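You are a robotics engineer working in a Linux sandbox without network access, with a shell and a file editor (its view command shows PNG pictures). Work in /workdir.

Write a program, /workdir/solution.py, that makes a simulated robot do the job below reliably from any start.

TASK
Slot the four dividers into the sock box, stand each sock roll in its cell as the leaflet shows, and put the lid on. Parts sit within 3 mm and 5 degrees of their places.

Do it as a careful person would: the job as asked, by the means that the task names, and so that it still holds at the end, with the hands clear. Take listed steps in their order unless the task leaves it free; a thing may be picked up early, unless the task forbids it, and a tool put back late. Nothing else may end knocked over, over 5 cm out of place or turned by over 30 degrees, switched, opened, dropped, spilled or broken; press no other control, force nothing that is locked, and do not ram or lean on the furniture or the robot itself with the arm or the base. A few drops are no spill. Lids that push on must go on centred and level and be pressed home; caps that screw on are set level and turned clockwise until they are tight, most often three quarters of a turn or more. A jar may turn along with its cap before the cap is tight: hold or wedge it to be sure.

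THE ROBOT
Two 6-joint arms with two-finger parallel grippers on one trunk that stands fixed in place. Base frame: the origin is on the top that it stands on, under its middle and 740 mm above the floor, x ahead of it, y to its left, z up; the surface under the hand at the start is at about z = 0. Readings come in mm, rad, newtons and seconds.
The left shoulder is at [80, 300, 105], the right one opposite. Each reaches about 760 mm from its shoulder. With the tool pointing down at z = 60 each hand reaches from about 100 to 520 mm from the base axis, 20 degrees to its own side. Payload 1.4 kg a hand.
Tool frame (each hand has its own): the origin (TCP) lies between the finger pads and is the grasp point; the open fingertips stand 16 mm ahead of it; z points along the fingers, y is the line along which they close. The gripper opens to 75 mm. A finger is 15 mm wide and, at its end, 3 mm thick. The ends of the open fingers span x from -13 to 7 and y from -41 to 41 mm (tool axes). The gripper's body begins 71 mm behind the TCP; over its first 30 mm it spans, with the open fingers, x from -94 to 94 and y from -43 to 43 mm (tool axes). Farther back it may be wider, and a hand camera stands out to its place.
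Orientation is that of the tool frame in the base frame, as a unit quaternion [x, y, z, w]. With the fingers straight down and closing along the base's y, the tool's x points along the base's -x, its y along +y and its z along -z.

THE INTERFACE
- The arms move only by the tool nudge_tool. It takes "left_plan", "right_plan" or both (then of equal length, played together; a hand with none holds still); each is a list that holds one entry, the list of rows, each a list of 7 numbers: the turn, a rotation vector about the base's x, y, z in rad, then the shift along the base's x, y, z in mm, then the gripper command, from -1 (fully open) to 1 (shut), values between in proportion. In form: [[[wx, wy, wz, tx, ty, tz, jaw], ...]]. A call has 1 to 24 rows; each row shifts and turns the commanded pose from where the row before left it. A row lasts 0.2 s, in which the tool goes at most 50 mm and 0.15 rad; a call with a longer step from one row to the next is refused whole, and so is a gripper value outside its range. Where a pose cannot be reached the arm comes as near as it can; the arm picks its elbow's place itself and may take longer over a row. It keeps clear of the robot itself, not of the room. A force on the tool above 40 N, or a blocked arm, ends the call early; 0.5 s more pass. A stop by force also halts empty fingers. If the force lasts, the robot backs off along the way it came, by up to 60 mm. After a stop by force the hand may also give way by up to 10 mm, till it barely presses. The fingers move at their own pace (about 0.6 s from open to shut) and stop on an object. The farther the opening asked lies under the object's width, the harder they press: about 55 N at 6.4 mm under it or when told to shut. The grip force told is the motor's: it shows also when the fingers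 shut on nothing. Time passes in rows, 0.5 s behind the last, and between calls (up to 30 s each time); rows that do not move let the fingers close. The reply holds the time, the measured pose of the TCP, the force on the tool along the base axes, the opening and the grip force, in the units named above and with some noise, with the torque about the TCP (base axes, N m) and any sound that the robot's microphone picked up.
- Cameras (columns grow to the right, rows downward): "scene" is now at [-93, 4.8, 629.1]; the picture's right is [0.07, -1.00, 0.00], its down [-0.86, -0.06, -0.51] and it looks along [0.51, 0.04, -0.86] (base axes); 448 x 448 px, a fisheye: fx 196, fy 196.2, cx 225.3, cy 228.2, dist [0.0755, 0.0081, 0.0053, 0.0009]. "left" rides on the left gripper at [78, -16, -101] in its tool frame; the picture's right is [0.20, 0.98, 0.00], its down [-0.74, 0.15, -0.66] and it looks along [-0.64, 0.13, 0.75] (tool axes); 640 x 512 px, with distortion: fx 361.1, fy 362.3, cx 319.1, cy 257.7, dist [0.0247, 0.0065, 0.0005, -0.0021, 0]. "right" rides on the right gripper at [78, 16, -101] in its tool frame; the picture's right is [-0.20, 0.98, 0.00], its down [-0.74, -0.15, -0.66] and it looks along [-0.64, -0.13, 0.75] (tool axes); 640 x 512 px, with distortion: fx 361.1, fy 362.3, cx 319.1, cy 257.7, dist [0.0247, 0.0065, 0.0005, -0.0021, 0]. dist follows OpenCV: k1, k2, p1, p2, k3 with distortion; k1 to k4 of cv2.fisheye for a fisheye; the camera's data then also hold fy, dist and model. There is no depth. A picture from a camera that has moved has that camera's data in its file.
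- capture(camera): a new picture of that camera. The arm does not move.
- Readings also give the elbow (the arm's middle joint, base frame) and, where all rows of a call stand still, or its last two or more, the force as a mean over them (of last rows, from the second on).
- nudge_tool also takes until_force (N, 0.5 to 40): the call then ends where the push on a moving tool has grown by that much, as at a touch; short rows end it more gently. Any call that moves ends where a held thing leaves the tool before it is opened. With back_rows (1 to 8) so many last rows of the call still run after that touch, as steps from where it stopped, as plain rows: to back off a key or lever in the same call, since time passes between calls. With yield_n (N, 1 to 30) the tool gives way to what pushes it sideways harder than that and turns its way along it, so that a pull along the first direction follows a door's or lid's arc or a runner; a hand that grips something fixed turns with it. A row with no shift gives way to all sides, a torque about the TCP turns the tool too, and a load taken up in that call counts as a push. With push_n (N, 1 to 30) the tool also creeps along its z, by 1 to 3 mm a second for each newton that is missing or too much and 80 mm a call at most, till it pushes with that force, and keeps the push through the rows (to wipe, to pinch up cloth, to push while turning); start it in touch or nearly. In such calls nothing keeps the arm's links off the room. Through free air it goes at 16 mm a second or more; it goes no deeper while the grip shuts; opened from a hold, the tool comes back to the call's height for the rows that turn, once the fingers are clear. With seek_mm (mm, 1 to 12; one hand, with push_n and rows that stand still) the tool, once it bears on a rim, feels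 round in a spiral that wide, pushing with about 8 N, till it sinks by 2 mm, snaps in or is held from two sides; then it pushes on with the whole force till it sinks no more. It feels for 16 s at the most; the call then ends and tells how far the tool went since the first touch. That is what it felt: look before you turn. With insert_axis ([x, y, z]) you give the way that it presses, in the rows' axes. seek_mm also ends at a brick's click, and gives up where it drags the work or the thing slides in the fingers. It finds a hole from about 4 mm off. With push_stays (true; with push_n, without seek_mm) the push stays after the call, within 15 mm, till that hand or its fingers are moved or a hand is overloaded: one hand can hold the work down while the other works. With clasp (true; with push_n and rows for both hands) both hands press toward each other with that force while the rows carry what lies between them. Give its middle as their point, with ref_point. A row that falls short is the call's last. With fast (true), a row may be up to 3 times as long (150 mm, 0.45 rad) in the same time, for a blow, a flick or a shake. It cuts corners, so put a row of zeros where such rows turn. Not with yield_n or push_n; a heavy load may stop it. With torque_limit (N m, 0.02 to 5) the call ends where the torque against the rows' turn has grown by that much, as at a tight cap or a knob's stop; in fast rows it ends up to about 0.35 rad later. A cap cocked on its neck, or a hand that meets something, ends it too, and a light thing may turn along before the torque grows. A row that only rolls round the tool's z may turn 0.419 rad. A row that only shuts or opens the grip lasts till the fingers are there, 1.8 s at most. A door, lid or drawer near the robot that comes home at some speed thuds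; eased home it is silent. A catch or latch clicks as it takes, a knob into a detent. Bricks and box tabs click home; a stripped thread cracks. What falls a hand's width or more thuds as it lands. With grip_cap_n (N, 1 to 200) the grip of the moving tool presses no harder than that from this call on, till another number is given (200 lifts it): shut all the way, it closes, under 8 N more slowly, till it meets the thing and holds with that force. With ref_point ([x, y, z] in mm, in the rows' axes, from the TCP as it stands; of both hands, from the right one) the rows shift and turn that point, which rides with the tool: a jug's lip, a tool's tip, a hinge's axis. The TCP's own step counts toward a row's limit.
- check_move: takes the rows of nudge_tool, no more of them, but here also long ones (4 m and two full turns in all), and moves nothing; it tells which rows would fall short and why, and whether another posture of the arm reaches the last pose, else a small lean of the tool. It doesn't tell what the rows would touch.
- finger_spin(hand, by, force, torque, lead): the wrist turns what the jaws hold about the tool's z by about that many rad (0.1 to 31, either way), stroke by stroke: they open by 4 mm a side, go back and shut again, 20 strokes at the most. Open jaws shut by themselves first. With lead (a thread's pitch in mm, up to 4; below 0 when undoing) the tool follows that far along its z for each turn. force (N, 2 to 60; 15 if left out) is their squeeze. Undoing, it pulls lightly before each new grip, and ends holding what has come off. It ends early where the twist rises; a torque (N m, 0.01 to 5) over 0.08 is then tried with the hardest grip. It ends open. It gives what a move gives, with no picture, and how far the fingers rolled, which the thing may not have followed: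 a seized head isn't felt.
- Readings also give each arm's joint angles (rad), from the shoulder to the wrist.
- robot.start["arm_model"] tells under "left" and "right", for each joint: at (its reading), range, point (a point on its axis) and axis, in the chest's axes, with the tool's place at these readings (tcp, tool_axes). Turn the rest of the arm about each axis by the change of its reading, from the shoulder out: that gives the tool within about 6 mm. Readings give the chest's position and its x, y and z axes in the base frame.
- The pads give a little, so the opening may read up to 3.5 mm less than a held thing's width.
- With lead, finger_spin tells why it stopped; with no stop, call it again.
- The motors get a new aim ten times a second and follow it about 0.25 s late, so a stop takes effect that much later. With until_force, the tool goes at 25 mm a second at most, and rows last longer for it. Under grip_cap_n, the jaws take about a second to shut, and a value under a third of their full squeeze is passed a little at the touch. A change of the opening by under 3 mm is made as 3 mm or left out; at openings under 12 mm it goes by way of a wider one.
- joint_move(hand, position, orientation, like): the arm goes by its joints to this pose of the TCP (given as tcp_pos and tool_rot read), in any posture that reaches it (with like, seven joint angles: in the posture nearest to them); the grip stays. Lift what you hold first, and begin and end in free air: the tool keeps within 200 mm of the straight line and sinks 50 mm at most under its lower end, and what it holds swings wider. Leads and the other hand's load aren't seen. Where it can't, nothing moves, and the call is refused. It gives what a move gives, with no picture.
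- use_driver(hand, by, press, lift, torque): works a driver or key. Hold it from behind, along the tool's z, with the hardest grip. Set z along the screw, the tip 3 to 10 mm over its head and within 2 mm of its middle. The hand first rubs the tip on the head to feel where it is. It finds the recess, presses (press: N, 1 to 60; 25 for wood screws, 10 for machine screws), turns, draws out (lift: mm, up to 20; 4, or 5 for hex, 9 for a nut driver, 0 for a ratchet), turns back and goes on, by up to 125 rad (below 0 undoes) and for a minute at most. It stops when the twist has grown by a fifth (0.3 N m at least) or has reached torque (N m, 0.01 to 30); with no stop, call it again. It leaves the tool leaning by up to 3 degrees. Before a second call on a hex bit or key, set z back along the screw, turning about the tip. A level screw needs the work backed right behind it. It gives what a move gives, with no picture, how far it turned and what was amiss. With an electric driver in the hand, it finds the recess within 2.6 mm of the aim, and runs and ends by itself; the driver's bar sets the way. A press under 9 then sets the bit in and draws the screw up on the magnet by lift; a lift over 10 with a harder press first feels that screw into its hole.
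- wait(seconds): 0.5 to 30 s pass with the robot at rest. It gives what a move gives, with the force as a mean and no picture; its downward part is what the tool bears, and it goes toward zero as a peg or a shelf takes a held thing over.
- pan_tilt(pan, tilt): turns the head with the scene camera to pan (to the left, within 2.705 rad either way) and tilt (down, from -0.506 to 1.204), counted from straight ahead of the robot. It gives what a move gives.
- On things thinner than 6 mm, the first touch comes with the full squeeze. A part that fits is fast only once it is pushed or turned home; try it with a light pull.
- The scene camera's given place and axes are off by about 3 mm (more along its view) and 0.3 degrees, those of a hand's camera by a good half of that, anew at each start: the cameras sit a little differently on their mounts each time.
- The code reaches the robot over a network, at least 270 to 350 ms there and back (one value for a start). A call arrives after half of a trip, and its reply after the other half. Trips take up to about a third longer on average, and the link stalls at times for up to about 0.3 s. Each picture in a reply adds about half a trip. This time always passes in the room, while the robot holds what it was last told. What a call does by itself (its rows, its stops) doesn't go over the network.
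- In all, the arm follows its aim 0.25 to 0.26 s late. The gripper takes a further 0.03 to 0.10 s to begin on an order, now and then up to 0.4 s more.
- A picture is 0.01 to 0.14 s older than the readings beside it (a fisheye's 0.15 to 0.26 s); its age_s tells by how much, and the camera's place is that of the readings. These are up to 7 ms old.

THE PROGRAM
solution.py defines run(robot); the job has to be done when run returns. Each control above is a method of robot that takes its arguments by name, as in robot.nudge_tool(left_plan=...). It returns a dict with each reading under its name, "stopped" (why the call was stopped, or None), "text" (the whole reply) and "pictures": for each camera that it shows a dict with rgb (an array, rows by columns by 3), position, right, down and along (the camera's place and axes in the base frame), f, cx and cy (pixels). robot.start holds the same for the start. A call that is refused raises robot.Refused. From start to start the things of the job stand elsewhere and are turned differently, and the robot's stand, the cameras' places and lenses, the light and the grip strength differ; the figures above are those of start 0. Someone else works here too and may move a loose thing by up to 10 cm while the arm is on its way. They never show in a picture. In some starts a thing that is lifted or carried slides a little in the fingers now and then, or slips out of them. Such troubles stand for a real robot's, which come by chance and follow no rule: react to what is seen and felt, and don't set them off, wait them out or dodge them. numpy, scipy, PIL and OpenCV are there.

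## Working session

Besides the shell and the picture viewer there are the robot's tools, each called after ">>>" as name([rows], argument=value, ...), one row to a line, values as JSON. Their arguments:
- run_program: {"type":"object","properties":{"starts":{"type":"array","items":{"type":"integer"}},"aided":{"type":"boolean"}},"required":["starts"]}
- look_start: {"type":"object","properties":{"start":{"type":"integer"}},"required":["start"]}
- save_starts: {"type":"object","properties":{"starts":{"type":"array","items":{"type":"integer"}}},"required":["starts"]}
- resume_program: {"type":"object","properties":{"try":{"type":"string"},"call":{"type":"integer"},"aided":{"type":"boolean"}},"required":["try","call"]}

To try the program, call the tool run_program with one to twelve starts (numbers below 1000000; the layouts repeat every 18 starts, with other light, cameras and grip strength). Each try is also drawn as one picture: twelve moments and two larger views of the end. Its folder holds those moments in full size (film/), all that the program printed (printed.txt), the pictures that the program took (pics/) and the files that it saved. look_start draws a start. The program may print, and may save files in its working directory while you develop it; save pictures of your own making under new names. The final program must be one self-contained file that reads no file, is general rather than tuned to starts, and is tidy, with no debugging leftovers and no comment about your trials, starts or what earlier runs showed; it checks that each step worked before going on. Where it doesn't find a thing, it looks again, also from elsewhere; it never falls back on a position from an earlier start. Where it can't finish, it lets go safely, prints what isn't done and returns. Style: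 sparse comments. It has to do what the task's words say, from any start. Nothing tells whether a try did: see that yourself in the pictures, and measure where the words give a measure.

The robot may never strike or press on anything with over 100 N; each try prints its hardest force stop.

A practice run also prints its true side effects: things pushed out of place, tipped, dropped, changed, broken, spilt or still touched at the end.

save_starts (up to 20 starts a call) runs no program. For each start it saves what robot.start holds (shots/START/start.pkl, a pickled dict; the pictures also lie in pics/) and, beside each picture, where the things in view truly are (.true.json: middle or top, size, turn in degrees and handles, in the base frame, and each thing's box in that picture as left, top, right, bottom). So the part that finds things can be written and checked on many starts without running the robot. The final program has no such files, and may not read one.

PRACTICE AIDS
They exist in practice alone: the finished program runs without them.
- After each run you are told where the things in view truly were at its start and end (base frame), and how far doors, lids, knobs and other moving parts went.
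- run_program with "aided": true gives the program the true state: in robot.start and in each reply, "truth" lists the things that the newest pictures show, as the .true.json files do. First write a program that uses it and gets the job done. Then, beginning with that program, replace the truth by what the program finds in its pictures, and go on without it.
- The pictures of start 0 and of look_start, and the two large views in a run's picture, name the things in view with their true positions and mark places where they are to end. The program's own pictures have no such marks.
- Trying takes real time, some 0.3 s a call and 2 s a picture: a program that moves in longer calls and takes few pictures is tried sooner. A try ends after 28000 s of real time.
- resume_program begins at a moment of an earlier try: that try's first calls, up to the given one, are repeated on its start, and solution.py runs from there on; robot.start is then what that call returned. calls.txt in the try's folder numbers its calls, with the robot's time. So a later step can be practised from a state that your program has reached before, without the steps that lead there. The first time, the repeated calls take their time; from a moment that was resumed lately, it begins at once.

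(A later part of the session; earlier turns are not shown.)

>>> run_program(starts=[200])

```text
start 200: the program ran to its end; ended at 1487 s after 747 calls; force stops 0; side effects: none; picture: runs/059_start200/film.png
truly, at the start (base frame, mm): long divider middle [329.0, 642.0, 24.0], turned -87.0 degrees; short divider middle [194.0, 590.0, 32.0], turned -90.0 degrees; long divider middle [296.0, 590.0, 32.0], turned -90.0 degrees; short divider middle [228.0, 590.0, 32.0], turned -90.0 degrees; black sock roll middle [126.0, 54.0, 32.0], turned 146.0 degrees; grey sock roll middle [48.0, -146.0, 32.0], turned 95.0 degrees; white sock roll middle [360.0, 61.0, 32.0], turned 29.0 degrees; blue sock roll middle [440.0, -52.0, 32.0], turned -151.0 degrees; green sock roll middle [454.0, 94.0, 32.0], turned 84.0 degrees; teal sock roll middle [488.0, 24.0, 32.0], turned -102.0 degrees; red sock roll middle [283.0, -167.0, 32.0], turned 86.0 degrees; yellow sock roll middle [114.0, 172.0, 32.0], turned -163.0 degrees; pink sock roll middle [452.0, -188.0, 32.0], turned 161.0 degrees; sock box lid middle [498.0, 611.0, 18.0], turned 85.0 degrees; sock box middle [325.0, 280.0, 40.0], turned -90.0 degrees; leaflet middle [665.0, 238.0, 133.0], turned -90.0 degrees
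truly, at the end (base frame, mm): long divider middle [289.0, 281.0, 30.0], turned -90.0 degrees; short divider middle [326.0, 236.0, 30.0], turned -180.0 degrees; long divider middle [363.0, 281.0, 30.0], turned 90.0 degrees; short divider middle [326.0, 325.0, 30.0], turned -180.0 degrees; black sock roll middle [400.0, 367.0, 38.0], turned -124.0 degrees; grey sock roll middle [398.0, 282.0, 38.0], turned -160.0 degrees; white sock roll middle [400.0, 191.0, 38.0], turned 14.0 degrees; blue sock roll middle [326.0, 367.0, 38.0], turned -60.0 degrees; green sock roll middle [325.0, 282.0, 38.0], turned 114.0 degrees; teal sock roll middle [325.0, 192.0, 38.0], turned -117.0 degrees; red sock roll middle [251.0, 369.0, 38.0], turned -124.0 degrees; yellow sock roll middle [252.0, 280.0, 38.0], turned -119.0 degrees; pink sock roll middle [250.0, 192.0, 38.0], turned -94.0 degrees; sock box lid middle [325.0, 280.0, 92.0], turned 90.0 degrees
The box is filled and shut.
```

```bash
cd /workdir; cat src/d_find.py src/e_things.py
```

```text
# ---------------------------------------------------------------- finding things

# Tones of the socks, as View.tone measures them.
SOCKS = {'black': (-0.8, 0.02, 0.02), 'grey': (-0.02, 0.01, 0.0), 'white': (0.45, 0.03, -0.04),
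         'blue': (-0.31, -0.28, 0.43), 'green': (-0.41, -0.4, -0.34), 'teal': (-0.27, -0.62, 0.01),
         'red': (-0.41, 0.79, -0.04), 'yellow': (0.0, 0.17, -0.87), 'pink': (0.22, 0.38, 0.11)}
MAP_X, MAP_Y = np.arange(-240, 960, 4.0), np.arange(-640, 1000, 4.0)
MAP = grid(MAP_X, MAP_Y).reshape(len(MAP_X), len(MAP_Y), 2)


def level(P, z):
    return np.concatenate([P[..., :2], np.full(P.shape[:-1] + (1,), z)], -1)


def outline(half, z, step=12.0):
    return np.concatenate([edge(u * a - t * b + z * Z, u * a + t * b + z * Z, u, 0, step)[:, :3] for u, t, a, b in sides(half)])


def match(view, image, inside, outside, yaws=(0.0,), hidden=0.5):
    """For each yaw, a map of the table: the image's mean at a shape's inside points less that at its outside points."""
    points = np.r_[inside, outside]
    weights = np.r_[np.full(len(inside), 1 / len(inside)), np.full(len(outside), -1 / len(outside))]
    half = int(np.linalg.norm(points[:, :2], axis=1).max() / 4) + 1
    score = np.zeros((len(yaws), *MAP.shape[:2]), np.float32)
    for z in np.unique(points[:, 2]):
        value, free = view.sample(image, level(MAP, z))
        plane, on = np.float32((value - hidden) * free), points[:, 2] == z
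        for k, yaw in enumerate(yaws):
            kernel = np.zeros((2 * half + 1,) * 2, np.float32)
            np.add.at(kernel, tuple(((points[on] @ rot(Z * yaw).T)[:, :2] / 4).round().astype(int).T + half), weights[on])
            score[k] += cv2.filter2D(plane, -1, kernel, borderType=cv2.BORDER_CONSTANT)
    return score


def best_match(score, yaws):
    k, i, j = np.unravel_index(score.argmax(), score.shape)
    return upright([*MAP[i, j], 0], yaws[k]), score.max()


def flat(turn, shift, rise=0.5):
    """Covariance for a thing that stands on the table."""
    return np.diag(np.array([0.1 * DEG, 0.1 * DEG, turn * DEG, shift, shift, rise]) ** 2)


def levelled(T, z=0.0):
    return upright([T[0, 3], T[1, 3], z], yaw_of(T))


def box_outline(eye):
    return np.concatenate([edge(u * a - t * (b - 5) + Z * z, u * a + t * (b - 5) + Z * z, -u, WARM, 8)
                           for u, t, a, b in sides(BOX) for z in [RIM if eye @ u < a else 0]])


def find_box(view):
    yaws = np.arange(-90, 90, 4) * DEG
    T, score = best_match(match(view, view.wood, np.r_[outline(BOX - 7, 0), outline(BOX - 7, RIM), outline(BOX / 2, RIM)],
                                np.r_[outline(BOX + 45, 0), outline(BOX + 25, RIM)], yaws), yaws)
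    fit = Fit(view, box_outline, T, flat(3, 8), 8)
    if score > 0.4 and fit.share > 0.5:
        T = levelled(fit.T)
        return T if T[:3, 0] @ T[:3, 3] > 0 else T @ upright([0, 0, 0], np.pi)


def frame_edges(eye, bar, z):
    """Both borders of the lit top of a wooden frame as big as the box."""
    return np.concatenate([edge(u * (a - d) - t * (b - d - 3) + Z * z, u * (a - d) + t * (b - d - 3) + Z * z, u * s, channel)
                           for u, t, a, b in sides(BOX) for d, s, channel in ((0, -1, WARM if eye @ u < a else LIGHT), (bar, 1, LIGHT))])


def box_edges(eye):
    return frame_edges(eye, WALL, RIM)


def lid_edges(eye):
    """The lid's frame has its origin under the plug. Of the knob, its foot shows and the far side of its top."""
    def arc(radius, z, angles, channel, weight):
        P = ring(radius, z, 36)[angles] @ rot(Z * np.arctan2(eye[1], eye[0])).T
        return [edge(a, b, -level(a, 0), channel, weight=weight) for a, b in zip(P, P[1:])]

    return np.concatenate([frame_edges(eye, LID_BAR, LID_TOP), *arc(9, LID_TOP - 1, range(-7, 8), WARM, 1),
                           *arc(KNOB_R - 0.8, KNOB_TOP - 0.8, range(13, 24), ANY, 0.5)])


def find_lid(view):
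    yaws = np.arange(-90, 90, 3) * DEG
    T, score = best_match(match(view, view.wood, outline(BOX - LID_BAR / 2, LID_TOP),
                                np.r_[outline(BOX - 35, LID_TOP), outline(BOX + 14, LID_TOP)], yaws), yaws)
    fit = Fit(view, lid_edges, T, flat(2, 5), 4)
    if score > 0.35 and fit.share > 0.4:
        return levelled(fit.T)


def sheet_edges(eye):
    """The leaflet's frame has its origin at the middle of its lower edge, z up the sheet and y to its left."""
    w, h = SHEET[0] / 2, SHEET[1]
    return np.r_[edge(-Y * w, Y * w, Z, LIGHT), edge(Z * h - Y * w, Z * h + Y * w, -Z, LIGHT),
                 edge(Y * w, Y * w + Z * h, -Y, LIGHT), edge(-Y * w, Z * h - Y * w, Y, LIGHT)]


def find_sheet(view, box):
    lean = frame(R=rot(Y * SHEET_LEAN))
    inside = apply(lean, np.r_[grid([0], np.arange(-200, 201, 20), [9]), grid([0], [-203, 203], [40, 80, 120])])
    outside = np.r_[grid([-12], np.arange(-200, 201, 20), [0]), apply(lean, grid([0], [-222, 222], [9, 40, 80, 120]))]
    yaws = yaw_of(box) + np.arange(-40, 41, 2) * DEG
    score = match(view, np.clip((view.light - 1.1) / 0.4, 0, 1) * (view.wood < 0.5), inside, outside, yaws)
    T, score = best_match(score * (apply(inv(box), level(MAP, 0))[..., 0] > BOX[0]), yaws)
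    C = adjoint(inv(lean)) @ flat(1.5, 5) @ adjoint(inv(lean)).T + np.diag([0, 2 * DEG, 0, 0, 0, 0]) ** 2
    fit = Fit(view, sheet_edges, T @ lean, C, 6)
    if score > 0.4:
        return fit.T


def spirals(view, T, reach):
    """Centres, scores and tones of the socks' spirals in the plane of T, the best first."""
    x, y = np.mgrid[-19:20, -19:20]
    r, angle = np.hypot(x, y), np.arctan2(y, x)
    window = np.clip((18 - r) / 3, 0, 1) * np.clip(r / 3, 0, 1)
    window /= window.sum()
    wave = np.exp(1j * (r * 2 * np.pi / SPIRAL - angle))
    sectors = window * np.maximum(np.cos(angle - np.arange(8)[:, None, None] * np.pi / 4), 0) ** 2 * 4
    axis = np.arange(-reach - 19, reach + 20)
    tone, free = view.sample(view.tone, apply(T, grid(axis, axis, [0])).reshape(len(axis), len(axis), 3))
    detail = np.clip(tone[..., 0] - cv2.GaussianBlur(tone[..., 0], (0, 0), 2.5), -0.15, 0.15) * free
    power, seen = (fftconvolve(a, window, 'valid') for a in (detail ** 2, free * 1.0))
    answer = fftconvolve(detail, (window * wave)[::-1, ::-1], 'valid')
    score = np.abs(answer) / np.sqrt(power + 0.015 ** 2) * (seen > 0.8)
    found = []
    for i, j in np.argwhere((score == maximum_filter(score, 35)) & (score > 0.3)):
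        if min(i, j) > 0 and max(i, j) < 2 * reach:
            patch = np.s_[i:i + 39, j:j + 39]
            fine = [0.5 * (a - c) / (a - 2 * b + c) for a, b, c in (score[i - 1:i + 2, j], score[i, j - 1:j + 2])]
            match = (sectors * detail[patch] * (wave * np.conj(answer[i, j])).real).sum((1, 2)) / abs(answer[i, j])
            even = np.sort(match / np.sqrt((sectors * detail[patch] ** 2).sum((1, 2)) + 0.015 ** 2))[:4].mean()
            if even > 0.2:
                p, colour = apply(T, np.r_[np.array([i, j]) - reach + fine, 0]), np.median(tone[patch][(r < 17) & free[patch]], 0)
                ray, depth = p - view.T[:3, 3], 0.7 + 1.3 * colour[0]  # the lighter the sock, the deeper its groove shows
                found.append((p - level(ray, 0) * depth / ray[2], even, colour))
    return sorted(found, key=lambda f: -f[1])


def tone_gap(tone, name):
    """How far a tone lies from a sock's, in standard deviations."""
    want = np.array(SOCKS[name])
    return np.linalg.norm((tone - want) / np.r_[0.2, np.full(2, 0.04 + 0.1 * np.linalg.norm(want[1:]))], axis=-1)


def table_top(view, limit, known):
    """A map of the table within a limiting map: the hull of the places known to be on it, and of the grey patches that they touch."""
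    tone, free = view.sample(view.tone, level(MAP, 0))
    grey = np.uint8((np.abs(tone) < [0.3, 0.05, 0.05]).all(-1) & free & limit)
    label = cv2.connectedComponents(cv2.erode(grey, np.ones((7, 7))))[1]
    hull = cv2.convexHull(cv2.findNonZero(np.uint8(np.isin(label, label[known & (label > 0)]) | known)))
    return cv2.erode(cv2.fillConvexPoly(np.zeros_like(grey), hull, 1), np.ones((5, 5))) > 0


def roll_hints(view):
    """A map of how likely the scene picture makes a roll. Grey shows by its shaded foot, white by its top."""
    shade, maps = view.tone[..., 0], []
    plain = (np.abs(view.tone[..., 1:]) < 0.09).all(-1)
    bare = plain & (np.abs(shade + 0.12) < 0.33)
    for name, tone in SOCKS.items():
        if name == 'grey':
            around = cv2.medianBlur(np.uint8(np.clip(128 + 100 * shade, 0, 255)), 31) / 100 - 1.28
            like = np.clip(cv2.GaussianBlur(np.abs(shade - around), (0, 0), 1.5) / 0.15, 0, 1) * plain * (np.abs(shade + 0.2) < 0.45)
        else:
            lit = view.tone + np.clip(tone[0] - shade, 0, 0.1 if name == 'white' else 0.7)[..., None] * X
            like = np.clip(3.5 - tone_gap(lit, name), 0, 1) * ~bare
        heights = {'grey': (-8, 12), 'white': (52, 64)}.get(name, (4, 32, 60))
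        inside, outside = np.concatenate([ring(r, z, 8) for r in (8, 17) for z in heights]), np.r_[ring(42, heights[0]), ring(42, heights[-1])]
        maps.append(match(view, np.float32(np.maximum(like, 0.15 * ~bare)), inside, outside, hidden=0.2)[0])
    return np.max(maps, 0)


def rack_hints(view):
    """A map of how much wood stands about each place."""
    return match(view, view.wood, np.concatenate([ring(r, TALL / 2, r // 3) for r in (30, 60, 90, 120)]), ring(220, 0, 40), hidden=0)[0]


def divider_edges(kind, held=False, above=-1.0):
    """The divider's frame has its origin at the middle of its lower edge."""
    x, y, c, channel = LENGTH[kind] / 2, THICK[kind] / 2, CHAMFER, ANY if held else WARM if kind == 'long' else RED
    corners = np.array([[x - c, 0, TALL], [c - x, 0, TALL], [-x, 0, TALL - c], [-x, 0, c], [c - x, 0, 0], [x - c, 0, 0], [x, 0, c], [x, 0, TALL - c]])
    ahead = np.roll(corners, -1, 0)
    normals = unit(np.cross(Y, ahead - corners))

    def model(eye):
        E, seen = [], ((eye - corners) * normals).sum(1) > 0
        for k, (a, b, n) in enumerate(zip(corners, ahead, normals)):
            if held or n[2] > -0.5:
                for t in (Y, -Y):
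                    if seen[k] != (eye @ t > y):
                        E.append(edge(a + t * y, b + t * y, -n - t, channel, 3))
                    elif seen[k] and n[2] > 0.9:
                        E.append(edge(a + t * y, b + t * y, -t, LIGHT, 3))
            if seen[k] != seen[k - 1]:
                E.append(edge(a - Y / 2, a + Y / 2, -n - normals[k - 1], channel, weight=4))
            elif seen[k] and abs(a[0]) == x:
                E.append(edge(a - Y / 2, a + Y / 2, Z, LIGHT, weight=3))
        E = np.concatenate(E)
        return E[E[:, 2] > above - 0.5]
    return model


def face_edges(kind):
    """The outline of a divider seen from the side, and with more weight its notches."""
    whole, notches = divider_edges(kind, True), np.outer([-1, 1], X * PITCH[int(kind == 'long')] / 2) + Z * (27 if kind == 'long' else 3)

    def model(eye):
        E, face = whole(eye), Y * np.sign(eye[1]) * THICK[kind] / 2
        return np.concatenate([E[E[:, 9] == ANY]] + [edge(p + X * s, p + X * s + Z * 18, X * s, ANY, 3, 1.5) for p in notches + face for s in (2.2, -2.2)])
    return model


def rolled(T, angle):
    """A divider's frame, turned about its long middle line."""
    return T @ frame(Z * TALL / 2, rot(X * angle)) @ frame(-Z * TALL / 2)


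def slopes(view, known):
    """A picture's edges as vectors at twice their normal's angle, without those of the known blocks."""
    g, new = (cv2.Sobel(view.tone, -1, 1, 0) + 1j * cv2.Sobel(view.tone, -1, 0, 1)) ** 2 @ [1, 2, 2], view.free.copy()
    for solid in known:
        lines = [np.linspace(u * a - t * b, u * a + t * b, 9) + Z * s * solid.half[2] for u, t, a, b in sides(solid.half[:2]) for s in (1, -1)]
        cv2.polylines(new, np.int32(view.project(apply(solid.T, lines))), False, 0, 5)
    g *= new / (np.abs(g) + 0.06)
    return np.float32(np.dstack([g.real, g.imag]))


def likely_poses(views, kind, near, known, rng):
    """Frames of a divider, up or down: random rows of middle, yaw, pitch and roll climb toward edges about wood."""
    def axes(p):
        return Rot.from_euler('ZYX', p[:, 3:]).as_matrix()

    def rate(p, blur):
        P = p[:, None, :3] + points @ axes(p)[:, :, ::2].transpose(0, 2, 1)
        score = np.minimum(P[..., 2].min(1) + 3, 0) / 20 - np.linalg.norm(p[:, :2] - near[:2, 3], axis=1) / 1000
        for view, field in zip(views, fields):
            uv = view.project(P)
            t, free = (uv[:, [16, 17, 19, 21]] - uv[:, [0, 1, 18, 20]]) @ [1, 1j], view.at(view.free, uv)
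            broad = np.minimum(np.abs((t[:, 2:] * t[:, :1].conj()).imag / t[:, :1]).mean(1) / 12, 1)
            g = view.at(cv2.GaussianBlur(field, (0, 0), blur), uv[:, :22]) @ [1, -1j] * (t / t.conj())[:, [0, 1] * 9 + [2, 2, 3, 3]]
            seen = np.clip(-blur * g.real, 0, 1) + (1 - free[:, :22]) / 4
            score += broad * (np.sqrt(seen[:, 0:18:2].mean(1) * seen[:, 1:18:2].mean(1)) + seen[:, 18:].mean(1) / 2)
            score -= ((1 - view.at(view.wood, uv)) * free)[:, 22:].mean(1)
        return score

    points = np.r_[grid(np.linspace(-0.95, 0.95, 9), [-1, 1]), grid([-1, 1], [-0.5, 0.5]), grid(np.linspace(-0.9, 0.9, 4), [-0.6, 0.6])]
    points, fields, n = points * [LENGTH[kind] / 2, TALL / 2], [slopes(view, known) for view in views], 24000
    batches = [np.c_[rng.normal(near[:2, 3], far, (n, 2)), rng.uniform(0, 90, n), rng.laplace([yaw_of(near), 0], [0.5, 0.12], (n, 2)),
                     rng.uniform(0, np.pi, n)] for far in range(30, 131, 20)]
    p = np.concatenate(batches)[np.argsort(-np.concatenate([rate(batch, 6) for batch in batches]))[:800]]
    for k, blur in enumerate(np.geomspace(6, 1.3, 12)):
        shape = len(p), n // len(p)
        d = rng.normal(0, [3, 1, 1, 0.01, 0.01, 0.07], (*shape, 6)) * blur * rng.uniform(0.15, 1.2, (*shape, 1))
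        d[:, 0] = 0
        d[..., :3] = d[..., :3] @ axes(p).transpose(0, 2, 1)
        score = rate((p[:, None] + d).reshape(-1, 6), blur).reshape(shape)
        p = (p + d[np.arange(len(p)), score.argmax(1)])[np.argsort(-score.max(1))]
        along, _, up = axes(p).transpose(2, 0, 1)
        alike = (np.linalg.norm(p[:, None, :3] - p[:, :3], axis=2) < 10) & (np.abs(along @ along.T) > 0.997) & (np.abs(up @ up.T) > 0.95)
        p = p[~np.tril(alike, -1).any(1)][:max(int(800 * 0.75 ** k), 60)]
    return [frame(middle, R) @ frame(-Z * TALL / 2) for middle, R in zip(p[:16, :3], axes(p))]


def unhidden(model, T, solids):
    """A model that stands about the frame T, without the edges that the solids hide."""
    def visible(eye):
        E = model(eye)
        rays = apply(T, E[:, None, :3] + unit(eye - E[:, :3])[:, None] * np.arange(9, 130, 4)[:, None])
        return E[np.min([solid.gap(rays).min(1) for solid in solids], 0) > 0]
    return visible


def find_fallen(views, kind, near, walls, known, rng):
    """Frames in which two views show a divider with its notches, however it lies about the frame near; the best first."""
    A, core, found = adjoint(frame(Z * TALL / 2)), grid(np.linspace(-1, 1, 120) * (LENGTH[kind] / 2 - 8), [0], [8, TALL - 8]), []
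    for guess in likely_poses(views, kind, near, walls + known, rng):
        for T in (guess, rolled(guess, np.pi)):
            a, b = fit_twice(views, unhidden(face_edges(kind), T, walls), T, A @ spread([5, 2, 2], 4) @ A.T, 20)
            if min(a.hits, b.hits) and a.hits + b.hits > 180 and a.share + b.share > 1.36 and b.T[2, 2] > -0.55:
                notches = sum(fit.hit[fit.edges[:, 10] == 1.5].sum() for fit in (a, b))
                if notches > 20 and min(wall.gap(apply(b.T, core)).min() for wall in walls) > -1:
                    found.append((a.score + b.score + 6 * notches, b.T))
    return [T for _, T in sorted(found, key=lambda f: -f[0])]


def find_dividers(views, T, clear):
    """Kinds and frames of the dividers that stand about the frame T, roughly along its x, where clear(points) holds."""
    along, across, slopes = np.arange(-260, 261, 2.0), np.arange(-220, 221.0), np.arange(-0.5, 0.5, 0.008)
    ridges, tones = [], []
    for z in TALL + np.array([0, 4, 8]):
        P = apply(T, grid(along, across, [z])).reshape(len(along), len(across), 3)
        total = count = tone = 0
        for view in views:
            value, free = view.sample(view.channels, P)
            value = cv2.GaussianBlur(value, (0, 0), 0.7, sigmaY=1.5)
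            beside = np.maximum(np.roll(value, 4, 1), np.roll(value, -4, 1))
            ridge = (value - beside)[..., [WARM, RED]].max(-1) / (value[..., LIGHT] + 0.2)
            free = cv2.erode(np.uint8(free), np.ones((3, 9)))
            total += free * (np.clip(ridge / 0.12, 0, 1) * (value[..., WARM] > 0.2 * value[..., LIGHT]) * clear(P) - 0.35)
            count, tone = count + free, tone + value * free[..., None]
        ridges.append(np.float32(total / np.maximum(count, 1)))
        tones.append(tone)
    found = []
    while len(found) < 6:
        best = (0,)
        for k, ridge in enumerate(ridges):
            for slope in slopes:
                straight = cv2.warpAffine(ridge, np.array([[1, 2 * slope, along[0] * slope], [0, 1, 0]]), ridge.shape[::-1], flags=17)
                sums = np.cumsum(straight, 0)
                sums = sums[110:] - sums[:-110]
                i, j = np.unravel_index(sums.argmax(), sums.shape)
                best = max(best, (sums[i, j], k, slope, i, j))
        if best[0] < 20:
            break
        _, k, slope, i, j = best
        line = np.arange(len(along)), np.clip(j + along * slope, 0, len(across) - 1).round().astype(int)
        tone = (tones[k][line] * np.maximum(ridges[k][line], 0)[:, None])[i:i + 110].sum(0)
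        kind = 'short' if tone[RED] > tone[WARM] else 'long'
        n = round(LENGTH[kind] / 2 / np.hypot(1, slope))
        sums = np.convolve(ridges[k][line], np.ones(n), 'same')
        x = np.average(along, weights=np.exp(sums - sums.max()))
        found.append((kind, T @ upright([x, across[j] + x * slope, 4 * k], np.arctan(slope))))
        for ridge in ridges:
            ridge[(np.abs(across - across[j] - along[:, None] * slope) < 16) & (np.abs(along - x) < n + 30)[:, None]] = -0.35
    return found


def read_panel(view, sheet):
    """The leaflet's view from above: names of the rolls by cell, back row first and from the left."""
    fit = Fit(view, sheet_edges, sheet, spread(2, 8), 40)
    discs = PANEL + grid([0], [0], [24.5, 0, -24.5])[:, None] + grid([0], [29.3, 0, -29.3], [0])
    tone, free = view.sample(view.tone, apply(fit.T, discs.reshape(9, 1, 3) + ring(5.5, 0)[:, ::-1]))
    tone = np.median(tone, 1) - [np.median(tone[..., 0]) + 0.15, 0.05, -0.08]
    cost = np.array([tone_gap(tone / 0.65, name) for name in SOCKS]).T
    cells, names = linear_sum_assignment(cost ** 2)
    if fit.share > 0.5 and free.all() and cost[cells, names].max() < 5:
        return [list(SOCKS)[k] for k in names]


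# ---------------------------------------------------------------- the parts

PAD = frame([2, 0, -5])  # the tool's frame from the middle of its pads


def border(T, bar, height):
    """The four sides of a frame as big as the box."""
    return [block(T @ frame(u * (a - bar / 2)), np.abs(u * bar / 2 + t * b)[:2], height) for u, t, a, b in sides(BOX)]


class Part:
    """A part at the frame T. Once it is in the box, seat is the frame in the box's at which it belongs."""
    lift, symmetry, lying, checked = 90, 2, False, False
    seat = fallen = taken = None

    def __init__(self, name, T):
        self.name, self.T, self.origin = name, T, T

    def __str__(self):
        return f'{self.name} {type(self).__name__.lower()}'

    def opaque(self):
        return self.solids()

    def turned(self, T):
        ways = self.symmetry if self.seat is None or isinstance(self, Divider) else 1
        return [T @ upright([0, 0, 0], 2 * np.pi * k / ways) for k in range(ways)]


class Divider(Part):
    width, opening, leans = 4.0, 15.0, range(0, 31, 5)
    slid = pressed = False

    def __init__(self, kind, T):
        super().__init__(kind, T)
        self.half, self.edges = LENGTH[kind] / 2, divider_edges(kind)
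        self.balls = np.c_[grid(np.linspace(3 - self.half, self.half - 3, 15), [0], [3, TALL - 3]), np.full(30, 3)]

    def solids(self):
        return [block(self.T, [self.half, self.width / 2], TALL)]

    def astray(self, T, goal):
        """How far off its ends are at T."""
        return np.abs(apply(T - goal, np.outer([-1, 1], X * self.half))).max()

    def grasps(self, lean, final):
        """Costs and frames of the tool: for the final move where the camera sees the end behind the fingers, else toward a raised end."""
        ends = (60, 48, 42, 36) if final else self.half + np.array([0, -30, 30])
        high = 0 if final else np.clip(1500 * self.T[2, 0], -70, 70)
        return [(abs(end - ends[0]) / 5, upright(X * high, yaw) @ tool_at([end - self.half, 0, TALL - 14], 0, lean) @ PAD)
                for yaw in (0, np.pi) for end in ends]


class Roll(Part):
    width, opening, leans, symmetry = 2 * ROLL_R, 62.0, [*range(0, 56, 5), -5, -10], 24
    balls = np.r_[np.c_[ring(ROLL_R - 4, 4, 8), np.full(8, 4)], [[0, 0, ROLL_H / 2, ROLL_R]]]
    tones, score = (), 0.0

    def solids(self):
        return [block(self.T, [0, 0], ROLL_H, ROLL_R)]

    def grasps(self, lean, final):
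        return [(cost, tool_at([0, 0, ROLL_H - depth], yaw, lean) @ PAD) for cost, depth in ((0, 15), (20, 6)) for yaw in np.arange(0, 360, 15) * DEG]


class Lid(Part):
    width, opening, leans, lift = 2 * KNOB_R, 54.0, range(0, 46, 5), 30
    balls = np.c_[outline(BOX - 5, 5, 25), np.full(len(outline(BOX - 5, 5, 25)), 6)]
    edges = staticmethod(lid_edges)

    def solids(self):
        return [block(self.T, BOX, LID_TOP), block(self.T, [0, 0], KNOB_TOP, KNOB_R)]

    def opaque(self):
        return border(self.T, LID_BAR, LID_TOP) + self.solids()[1:]

    def grasps(self, lean, final):
        return [(0, tool_at([0, 0, KNOB_TOP - 6], yaw, lean) @ PAD) for yaw in np.arange(0, 360, 10) * DEG]
```

View /workdir/runs/059_start200/film.png

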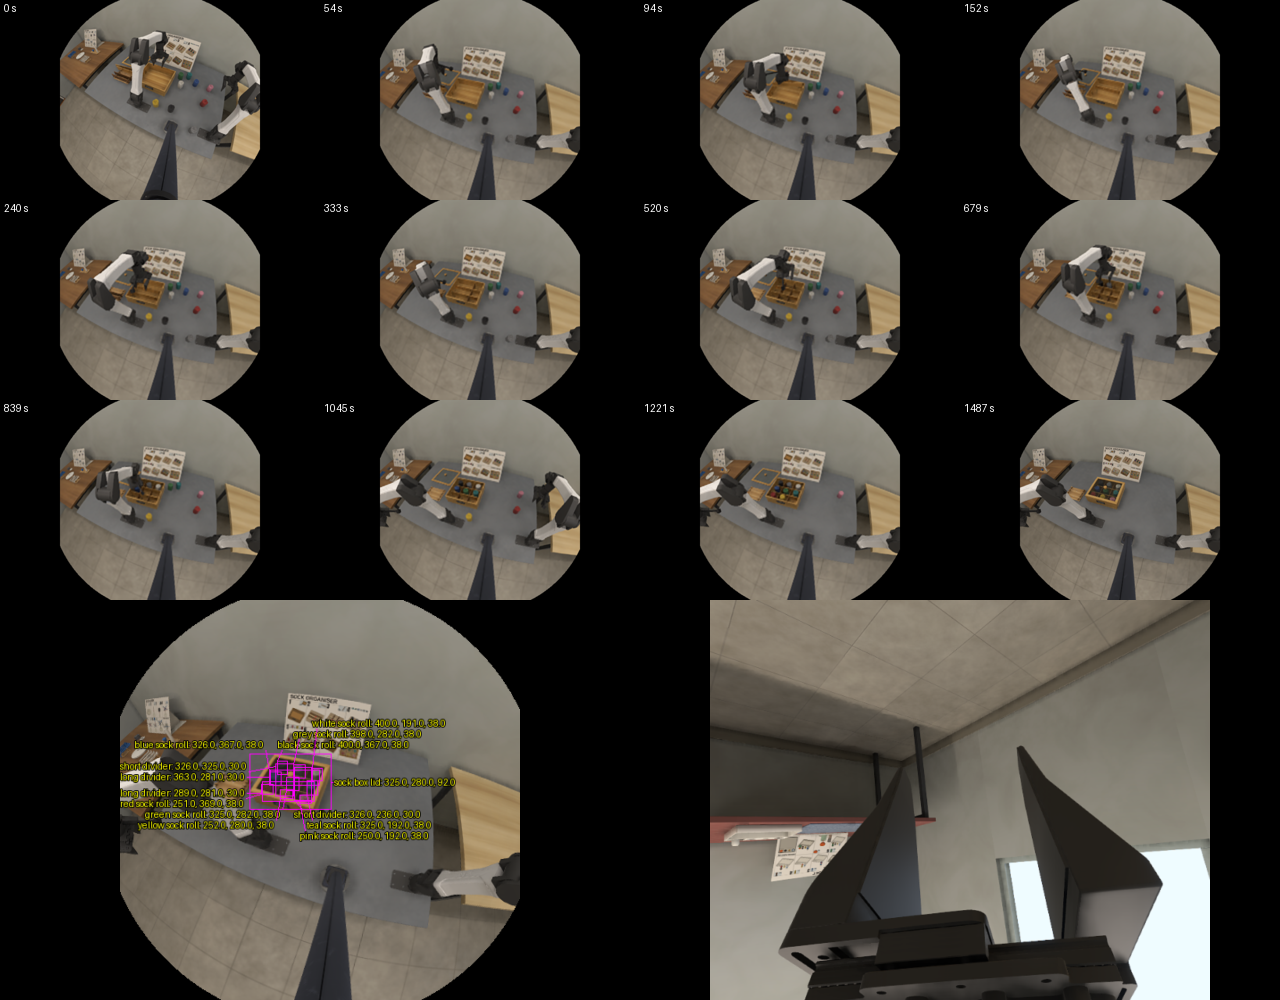

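```bash
cd /workdir; sed -n 1,380p src/f_job.py
```

```text
# ---------------------------------------------------------------- the job

SLOTS = [(Divider, 'long', upright([s * PITCH[0] / 2, 0, FLOOR], np.pi / 2)) for s in (1, -1)]
SLOTS += [(Divider, 'short', upright([0, s * PITCH[1] / 2, FLOOR])) for s in (-1, 1)]
CELLS = [frame(p) for p in level(grid([1, 0, -1], [1, 0, -1]) * PITCH, FLOOR)]
COVER = (Lid, 'box', frame(Z * (RIM - LID_PLUG)))
GROUND = level(MAP, 0)
# A fallen divider's frames, but for its roll, where the left hand gives it to the right one and where it gets it back.
MEET = upright([360, 160, 141], -110 * DEG), upright([376, 76, 176], -98 * DEG) @ frame(R=rot(-Y * 20 * DEG))


class NoView(Trouble):
    """The arm cannot get its camera there."""


class Job:
    def __init__(self, robot):
        self.robot, self.rng, self.setbacks = robot, np.random.default_rng(0), 0
        self.left, self.right = self.arms = [Arm(robot, name, np.array([0, 0, 105.0])) for name in ('left', 'right')]
        self.box = self.sheet = self.plan = None
        self.parts, self.fixtures, self.samples, self.box_lost = [], [], {}, True

    # ---- the room

    def loose(self, kind):
        return [part for part in self.parts if isinstance(part, kind) and part.seat is None]

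    def seated(self, place):
        return next((part for part in self.parts if part.seat is not None and np.allclose(part.seat[:3, 3], place[:3, 3])), None)

    def replace(self, old, new=()):
        self.parts = [part for part in self.parts if part not in old] + list(new)

    def other(self, arm):
        return self.right if arm is self.left else self.left

    def things(self, *but):
        solids = MAST + self.fixtures + ([] if self.box is None else border(self.box, WALL, RIM))
        return solids + [solid for part in self.parts if part not in but for solid in part.solids()]

    def solids(self, arm, but=None):
        return self.other(arm).body() + self.things(but, arm.held)

    def vary(self, n):
        """Costs that lead to other choices after a setback."""
        return self.rng.random(n) * 8 * self.setbacks

    def park(self, arm):
        if np.abs(arm.q[0] + 125 * DEG) > 0.1:
            for raised in arm.raised[[2, 4]] if self.sheet is None else arm.raised[[4]]:
                arm.travel(np.r_[-125 * DEG, raised[1:]], self.solids(arm))

    def travel(self, arm, q):
        self.park(self.other(arm))
        arm.travel(q, self.solids(arm))

    def survey(self):
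        """Looks over the table with the arms out of the way."""
        for pan, tilt in np.roll([(0.3, 1.0), (0.6, 0.9), (0.0, 1.1)], -(self.setbacks // 2), 0).tolist():
            for arm in self.arms:
                self.park(arm)
            self.robot.pan_tilt(pan=pan, tilt=tilt)
            view = View(self.robot.capture(camera='scene')['pictures']['scene'])
            colour = np.median(view.sample(view.rgb, grid(np.arange(60, 260, 8), np.arange(-200, 150, 8), [0]))[0], 0)
            view.balance(colour)
            view.cover(MAST + self.left.body() + self.right.body())
            if self.box_lost and (T := find_box(view)) is not None:
                self.set_box(T)
            if self.box is None:
                continue
            view.cover([block(self.box, BOX, RIM)])
            if self.sheet is None and (T := find_sheet(view, self.box)) is not None:
                wall = self.box @ frame(X * (apply(inv(self.box) @ T, Z * SHEET[1])[0] + 545))
                self.sheet, self.fixtures = T, [Solid(T @ frame([20, 0, SHEET[1] / 2]), [20, *SHEET / 2]), Solid(wall, [500, 3000, 3000])]
            if not self.seated(COVER[2]) and (T := find_lid(view)) is not None:
                self.replace(self.loose(Lid), [Lid('box', T)])
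            lids = [part.solids()[0] for part in self.parts if isinstance(part, Lid)]
            if self.sheet is not None and lids:
                break
        else:
            raise Trouble('box, lid or leaflet not found')
        wood = [block(self.box, BOX, RIM), *lids]
        limit = apply(inv(self.box), GROUND)[..., 0] < (inv(self.box) @ self.sheet)[0, 3] + 100
        self.top = table_top(view, limit, np.min([solid.gap(GROUND) for solid in [*wood, post([0, 0], 70, 1)]], 0) < 40)
        view.cover(lids + [Solid(self.sheet @ frame(Z * SHEET[1] / 2), [0, *SHEET / 2])])
        far = np.linalg.norm(MAP - self.box[:2, 3], axis=2) / 2000
        self.rack = GROUND[self.top][(rack_hints(view) - far)[self.top].argmax()]
        self.hints = roll_hints(view) - far
        self.unseen = self.top & (apply(inv(self.sheet), GROUND)[..., 0] < -20) & (wood[0].gap(GROUND + Z * 5) > 20)
        for roll in self.loose(Roll):
            self.unseen &= np.linalg.norm(GROUND - roll.T[:3, 3], axis=2) > 45
        for arm in self.arms:
            self.samples.setdefault(arm.name, [colour])

    def set_box(self, T):
        if self.box is not None:
            T = T @ upright([0, 0, 0], np.pi * (T[:3, 0] @ self.box[:3, 0] < 0))
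            for arm in self.arms:
                arm.forget(T, flat(1.5, 7))
            for part in self.parts:
                if part.seat is not None:
                    part.T = T @ inv(self.box) @ part.T
        self.box, self.box_lost = T, False

    # ---- the hands' cameras

    def look(self, arm, need_box=False):
        """Takes a picture, and from it what it shows of the box and the rolls."""
        samples, held = self.samples[arm.name], arm.held
        view = arm.look(self.robot.capture(camera=arm.name)['pictures'][arm.name], np.median(samples, 0))
        view.bare = view.free.copy()
        view.cover(MAST + self.other(arm).body() + arm.stand)
        if held:
            held.T = arm.pose() @ arm.hold
            view.cover(held.opaque(), 10)
        P = GROUND[::3, ::3][self.top[::3, ::3]]
        P = P[(block(self.box, BOX, RIM).gap(P + Z) > 60) & (np.linalg.norm(P - view.T[:3, 3], axis=1) < 450)]
        colour, free = view.sample(view.rgb, P)
        grey = free & (np.abs(view.sample(view.tone, P)[0]) < [0.8, 0.2, 0.2]).all(1)
        if grey.sum() > 20 and not isinstance(held, Lid):
            samples += list(colour[grey][::8])
            view.balance(np.median(samples, 0))
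        if held or not self.seated(COVER[2]):
            if not arm.fix(view, box_edges, self.box).good and need_box:
                self.box_lost = True
                raise Trouble('the box is not where it was')
        if not held:
            self.note_rolls(view)
        return view

    def note_rolls(self, view):
        free, view.free = view.free, view.bare.copy()
        view.cover([block(self.box @ frame(Z * ROLL_H), BOX, RIM - ROLL_H), Solid(self.sheet @ frame(Z * 185), [0, SHEET[0] / 2, 115]), MAST[0]])
        others = [block(self.box, BOX, RIM), block(self.sheet @ frame(R=rot(-Y * SHEET_LEAN)) @ frame(X * 200), [200, SHEET[0] / 2], 10)]
        view.cover([lid.solids()[1] for lid in self.loose(Lid)], 4)
        eye, seen = view.T[:3, 3], []
        for p, score, tone in spirals(view, frame(level(eye + unit(view.T[:3, 2] * [1, 1, 0]) * 120, ROLL_H)), 280):
            if min(tone_gap(tone, name) for name in SOCKS) < 4 and min(solid.gap(level(p, 5)) for solid in others) > ROLL_R / 2:
                near = [roll for roll in self.loose(Roll) if np.linalg.norm((roll.T[:3, 3] - p)[:2]) < 40]
                if any(roll in seen for roll in near):
                    continue
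                roll = near[0] if near else Roll(None, None)
                roll.T, roll.tones, roll.score = frame(level(p, 0)), (*roll.tones, tone), max(score, roll.score)
                self.replace(near, [roll])
                seen.append(roll)
        sight = cv2.erode(view.free & free, np.ones((75, 75)), borderValue=0)

        def plain(P, reach):
            return view.sample(sight, level(P, ROLL_H))[0] * (np.linalg.norm(level(P, ROLL_H) - eye, axis=-1) < reach) > 0

        self.replace([roll for roll in self.loose(Roll) if roll not in seen and plain(roll.T[None, :3, 3], 260)[0]])
        self.unseen &= ~plain(GROUND, 330)
        view.free, view.rolls = free, seen

    def view(self, arm, P, yaw=None, dist=280, angle=26, need_box=False):
        """Looks at a point from about that far, along about that yaw."""
        if yaw is None:
            yaw = np.arctan2(*(P - arm.kin.base)[1::-1])
        options = grid(np.arange(-180, 180, 12), np.arange(0, 46, 5), [0.8, 0.9, 1, 1.12, 1.25])
        options = options[np.argsort(np.abs(options - [0, 10, 1]) @ [1, 0.5, 100] + 10 * self.vary(len(options)))]
        sight = dist * np.array([-np.sin(angle * DEG), 0.1 * arm.side, np.cos(angle * DEG)])
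        self.park(self.other(arm))
        arm.opening = 0.0 if arm.held else 75.0
        for batch in np.array_split(options, 15):
            poses = [tool_at([0, 0, 0], yaw + turn * DEG, lean * DEG) for turn, lean, _ in batch]
            q = arm.solve([shifted(T, P - apply(T, arm.mount[:3, 3] + k * sight)) for T, k in zip(poses, batch[:, 2])])
            good = (arm.kin.margin(q) > 0.06) & (arm.gaps(q, self.solids(arm)) > [18, ROLL_H + 18]).all(1)
            if good.any():
                self.travel(arm, q[good.argmax()])
                return self.look(arm, need_box)
        raise NoView(f'no view for the {arm.name} arm')

    def calibrate(self, arm):
        """Learns where the arm truly is, from several views of the box."""
        if not arm.calibrated:
            P = apply(self.box, [0, 0, RIM])
            P -= unit((P - arm.kin.base) * [1, 1, 0]) * np.clip(np.linalg.norm(P - arm.kin.base) - 480, 0, 100)
            for turn in (-5, 50, -60):
                self.view(arm, P, np.arctan2(*(P - arm.kin.base)[1::-1]) + turn * DEG, need_box=True)
            arm.calibrated = True

    def read_leaflet(self):
        if not self.setbacks:
            self.survey()
        self.calibrate(self.left)
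        for turn, dist in ((0, 300), (15, 340), (-15, 270)):
            self.plan = read_panel(self.view(self.left, apply(self.sheet, PANEL), yaw_of(self.sheet) + turn * DEG, dist, 20), self.sheet)
            if self.plan:
                return
        self.sheet = None
        raise Trouble('cannot read the leaflet')

    # ---- taking and setting down

    def rate(self, arm, poses, lift, solids, width):
        """What each pose of the tool costs, if it is also to rise straight from there."""
        q = arm.solve(poses)
        margin = np.minimum(arm.kin.margin(q), arm.kin.margin(arm.solve([shifted(T, Z * lift) for T in poses])))
        cost, good = np.full(len(q), np.inf), margin > 0.04
        if good.any():
            gap = (arm.gaps(q[good], solids, width) - [0, 5]).min(1)
            cost[good] = np.where(gap > 0.5, 60 * np.exp(-gap / 4) + 40 * np.exp(-margin[good] / 0.12) + 3 * np.abs(q[good, 4:]).sum(1), np.inf)
        return cost

    def choose(self, arm, part, T, final=True):
        """To set a part down at T: the cost, the tool's frame in the part's and the turn of T that suit the arm best."""
        self.park(self.other(arm))
        best, solids, ends = (np.inf, None, None), self.solids(arm, part), part.turned(T)
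        for lean in part.leans:
            if abs(lean) / 2 < best[0]:
                costs, grasps = zip(*part.grasps(lean * DEG, final))
                costs = abs(lean) / 2 + self.vary(len(costs)) + costs + self.rate(arm, [part.T @ G for G in grasps], 15, solids, part.opening)
                pairs = [(k, E) for k in np.argsort(costs)[:max(3, 40 // len(ends))] if costs[k] < best[0] for E in ends]
                if pairs:
                    total = costs[[k for k, _ in pairs]] + self.rate(arm, [E @ grasps[k] for k, E in pairs], part.lift if final else 15, solids, part.width + 9)
                    k, E = pairs[total.argmin()]
                    best = min(best, (total.min(), grasps[k], E), key=lambda b: b[0])
        return best

    def locate(self, part, view):
        if isinstance(part, Roll):
            found = part in view.rolls
        else:
            fit = fit_along(view, part.edges, part.T, spread([0.4, 0.4, 2], [8, 8 if isinstance(part, Lid) else 4, 3]))
            if found := fit.hits > 40 and fit.share > 0.65:
                part.T = levelled(fit.T, fit.T[2, 3])
        if not found:
            self.forget(part)
            raise Trouble(f'the {part} is not where it was')

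    def hover(self, arm, part, G):
        """Goes to where the camera sees what the tool would grasp."""
        arm.opening = min(part.opening + 35, 75.0)
        options = [arm.way_up(part.T @ G, 60, back)[-1] for back in (25, 12, 0, -15)]
        self.travel(arm, options[np.minimum(arm.gaps(options, self.solids(arm))[:, 0], 8).argmax()])

    def take(self, arm, part, T, final=True):
        """Grasps a part so that it can be set down at T, and returns T as it has to be turned for that."""
        for _ in range(6):
            cost, G, end = self.choose(arm, part, T, final)
            if final and cost > 58 and self.relay(part, T, cost - 12):
                continue
            if G is None:
                break
            before = part.T
            self.hover(arm, part, G)
            self.locate(part, self.look(arm))
            if np.linalg.norm((part.T - before)[:3, 3]) < 12 and self.rate(arm, [part.T @ G], 15, self.solids(arm, part), part.opening)[0] < np.inf:
                self.grasp(arm, part, G)
                return end
        raise Trouble(f'no grasp on the {part}')

    def approach(self, arm, T, opening):
        way = arm.way_up(T, 30)
        arm.grip(opening)
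        arm.glide(arm.pose(way[-1]))
        arm.settle(arm.pose(way[-1]), near=1.5, turn=0.012)
        arm.follow(way[-3::-2], 12)
        arm.settle(T, near=0.8, turn=0.008)

    def grasp(self, arm, part, G):
        self.approach(arm, part.T @ G, part.opening)
        self.close(arm, part, G, part.width)
        part.taken = G

    def close(self, arm, part, G, width):
        arm.grip(0.0)
        if abs(arm.width + 1 - width) > 1.5 + width / 12:
            arm.grip(min(max(arm.width, width) + 11, 75.0))
            raise Trouble(f'the {part} is not in the fingers')
        if part.seat is None:
            part.origin = part.T
        arm.held, arm.hold, part.fallen, part.checked = part, inv(arm.pose()) @ part.T, None, False
        if isinstance(part, Divider):
            arm.hold = twist(untwist(arm.hold @ G) * [0, 1, 0, 1, 0, 1]) @ inv(G)
        else:
            arm.hold[1, 3] -= apply(arm.hold, G[2, 3] * Z)[1]

    def release(self, arm):
        part = arm.held
        part.T = arm.pose() @ arm.hold
        arm.grip(arm.width + 10)
        arm.held = None
        arm.rise()

    def lift(self, arm, height=95.0):
        """Goes up. A divider is turned askew as soon as it can be, or it would jam between the walls."""
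        if isinstance(part := arm.held, Divider) and not part.lying:
            T = arm.pose() @ arm.hold
            foot = T[2, 3] + part.half * abs(T[2, 0])  # of the higher end
            if foot < 76 and block(self.box, BOX, RIM).gap(T[:3, 3]) < 0:
                for z in np.arange(foot + 5, 64, 5):
                    arm.glide(levelled(T, z) @ inv(arm.hold), 4, 0)
                    if arm.force[2] < -7 and part.astray(arm.pose() @ arm.hold, levelled(T, z)) > 3:
                        arm.glide(T @ inv(arm.hold), 4, 0)
                        part.fallen = T
                        self.release(arm)
                        raise Trouble(f'the {part} jams and would lift the box')
                arm.glide(levelled(T, 70) @ self.askew(arm, T) @ inv(arm.hold), 10, 0)
            if T[2, 3] < 76:
                arm.glide(shifted(arm.pose(), Z * 15), 10, 0)
        arm.rise(height)

    def askew(self, arm, T):
        options = [upright([0, 0, 0], yaw * DEG) for yaw in (-15, 15)]
        return max(options, key=lambda R: arm.kin.margin(arm.solve([levelled(T, 92) @ R @ inv(arm.hold)]))[0])

    def in_hand(self, arm, model, C, over_box=False):
        """Measures how the held part sits in the fingers; C tells how it may have slid about them."""
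        view, A = self.look(arm, over_box), adjoint(frame(inv(arm.hold)[:3, 3]))
        view.free, T, C = view.bare, arm.pose() @ arm.hold, A @ C @ A.T
        if (fit := Fit(view, model, T, C, 30)).share < 0.9 and not over_box:
            fit = max(fit, fit_along(view, model, T, 4 * C), key=lambda fit: fit.score)
        if fit.share > 0.53:
            return inv(arm.pose()) @ fit.T
        if over_box:  # wood hardly shows against wood
            return arm.hold
        raise Trouble(f'the {arm.held} is not seen in the fingers')

    def carry(self, arm, end, above=5):
        """Sets the held part down, by feel for the height."""
        T = end @ inv(arm.hold)
        if np.linalg.norm((arm.pose() - T)[:2, 3]) > 15:
            self.lift(arm, 92)
            self.travel(arm, arm.way_up(T, 96 - end[2, 3])[-1])
            self.look(arm, arm.held.seat is not None)
        way = arm.way_up(shifted(T, Z * above), max((arm.pose() - T)[2, 3] - above, 0))
        arm.follow(way[-2::-1], 15)
        left = arm.sink(T, np.arange(above - 2.5, -8, -2.5), 1.5)
        arm.settle(shifted(T, Z * (left + 1.5)), arm.hold[:3, 3], 0.6, 0.008, 8)
        self.release(arm)

    def spots(self, part):
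        """Free places near a part: for a divider along its own line, for a roll anywhere in good reach."""
        solids = self.solids(self.left, part) + self.left.stand + [block(self.box, BOX, RIM)]
        if not isinstance(part, Roll):
            spots = [part.T @ frame(X * d) for d in (70, -70)]
            return [T for T in spots if min(solid.gap(apply(T, part.balls[:, :3])).min() for solid in solids) > 15]
        P = GROUND[::6, ::6][self.top[::6, ::6]]
        P = P[np.abs(np.linalg.norm(P - self.left.kin.base, axis=1) - 335) < 85]
        room = np.min([solid.gap(P + Z * 5) for solid in solids + [post(self.rack, 110, 20)]], 0) - ROLL_R
        cost = np.linalg.norm(P - part.T[:3, 3], axis=1) + 20 * np.maximum(45 - room, 0) + 3 * np.maximum(120 - P[:, 0], 0)
        return [frame(p) for p in P[room > 20][np.argsort(cost[room > 20])[:24:4]]]

    def relay(self, part, T, limit):
        """Lets either arm move a part to a spot from which the left one brings it to T, if each costs less than the limit."""
        origin, options = part.T, []
        for spot in self.spots(part):
            part.T = spot
            onward = self.choose(self.left, part, T)[0]
            part.T = origin
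            options += [((self.choose(arm, part, spot, False)[0], onward), arm, spot) for arm in self.arms if onward < limit]
        costs, arm, spot = min(options, key=lambda option: sum(option[0]), default=([np.inf], None, None))
        if max(costs) < limit:
            self.calibrate(arm)
            self.carry(arm, self.take(arm, part, spot, False))
            part.T = levelled(part.T, spot[2, 3])
        return max(costs) < limit

    # ---- dividers

    def find_dividers(self):
        T = upright(self.rack, yaw_of(self.box) + np.pi / 2)
        T = T @ upright([0, 0, 0], np.pi * (T[:3, 0] @ (self.rack - self.left.kin.base) < 0))
        views = []
        for x, y in ((0, 150), (-80, 70), (-30, 0), (-50, -60)):
            with suppress(NoView):
                views.append(self.view(self.left, apply(T, [x, y, TALL]), yaw_of(T), 280, 25))
        found = find_dividers(views, T, lambda P: block(self.box, BOX, RIM).gap(P) > 8)
        known = sorted(self.loose(Divider), key=lambda part: -min((np.linalg.norm((T - part.T)[:3, 3]) for _, T in found), default=0))
        for part in known:  # those that are not found again have been knocked over
            part.fallen = part.T
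        self.replace(known)
        for part in [Divider(kind, T) for kind, T in found] + known:
            if sum(other.name == part.name for other in self.parts) < 2:
                self.parts.append(part)

    def pick_divider(self, name, T):
```

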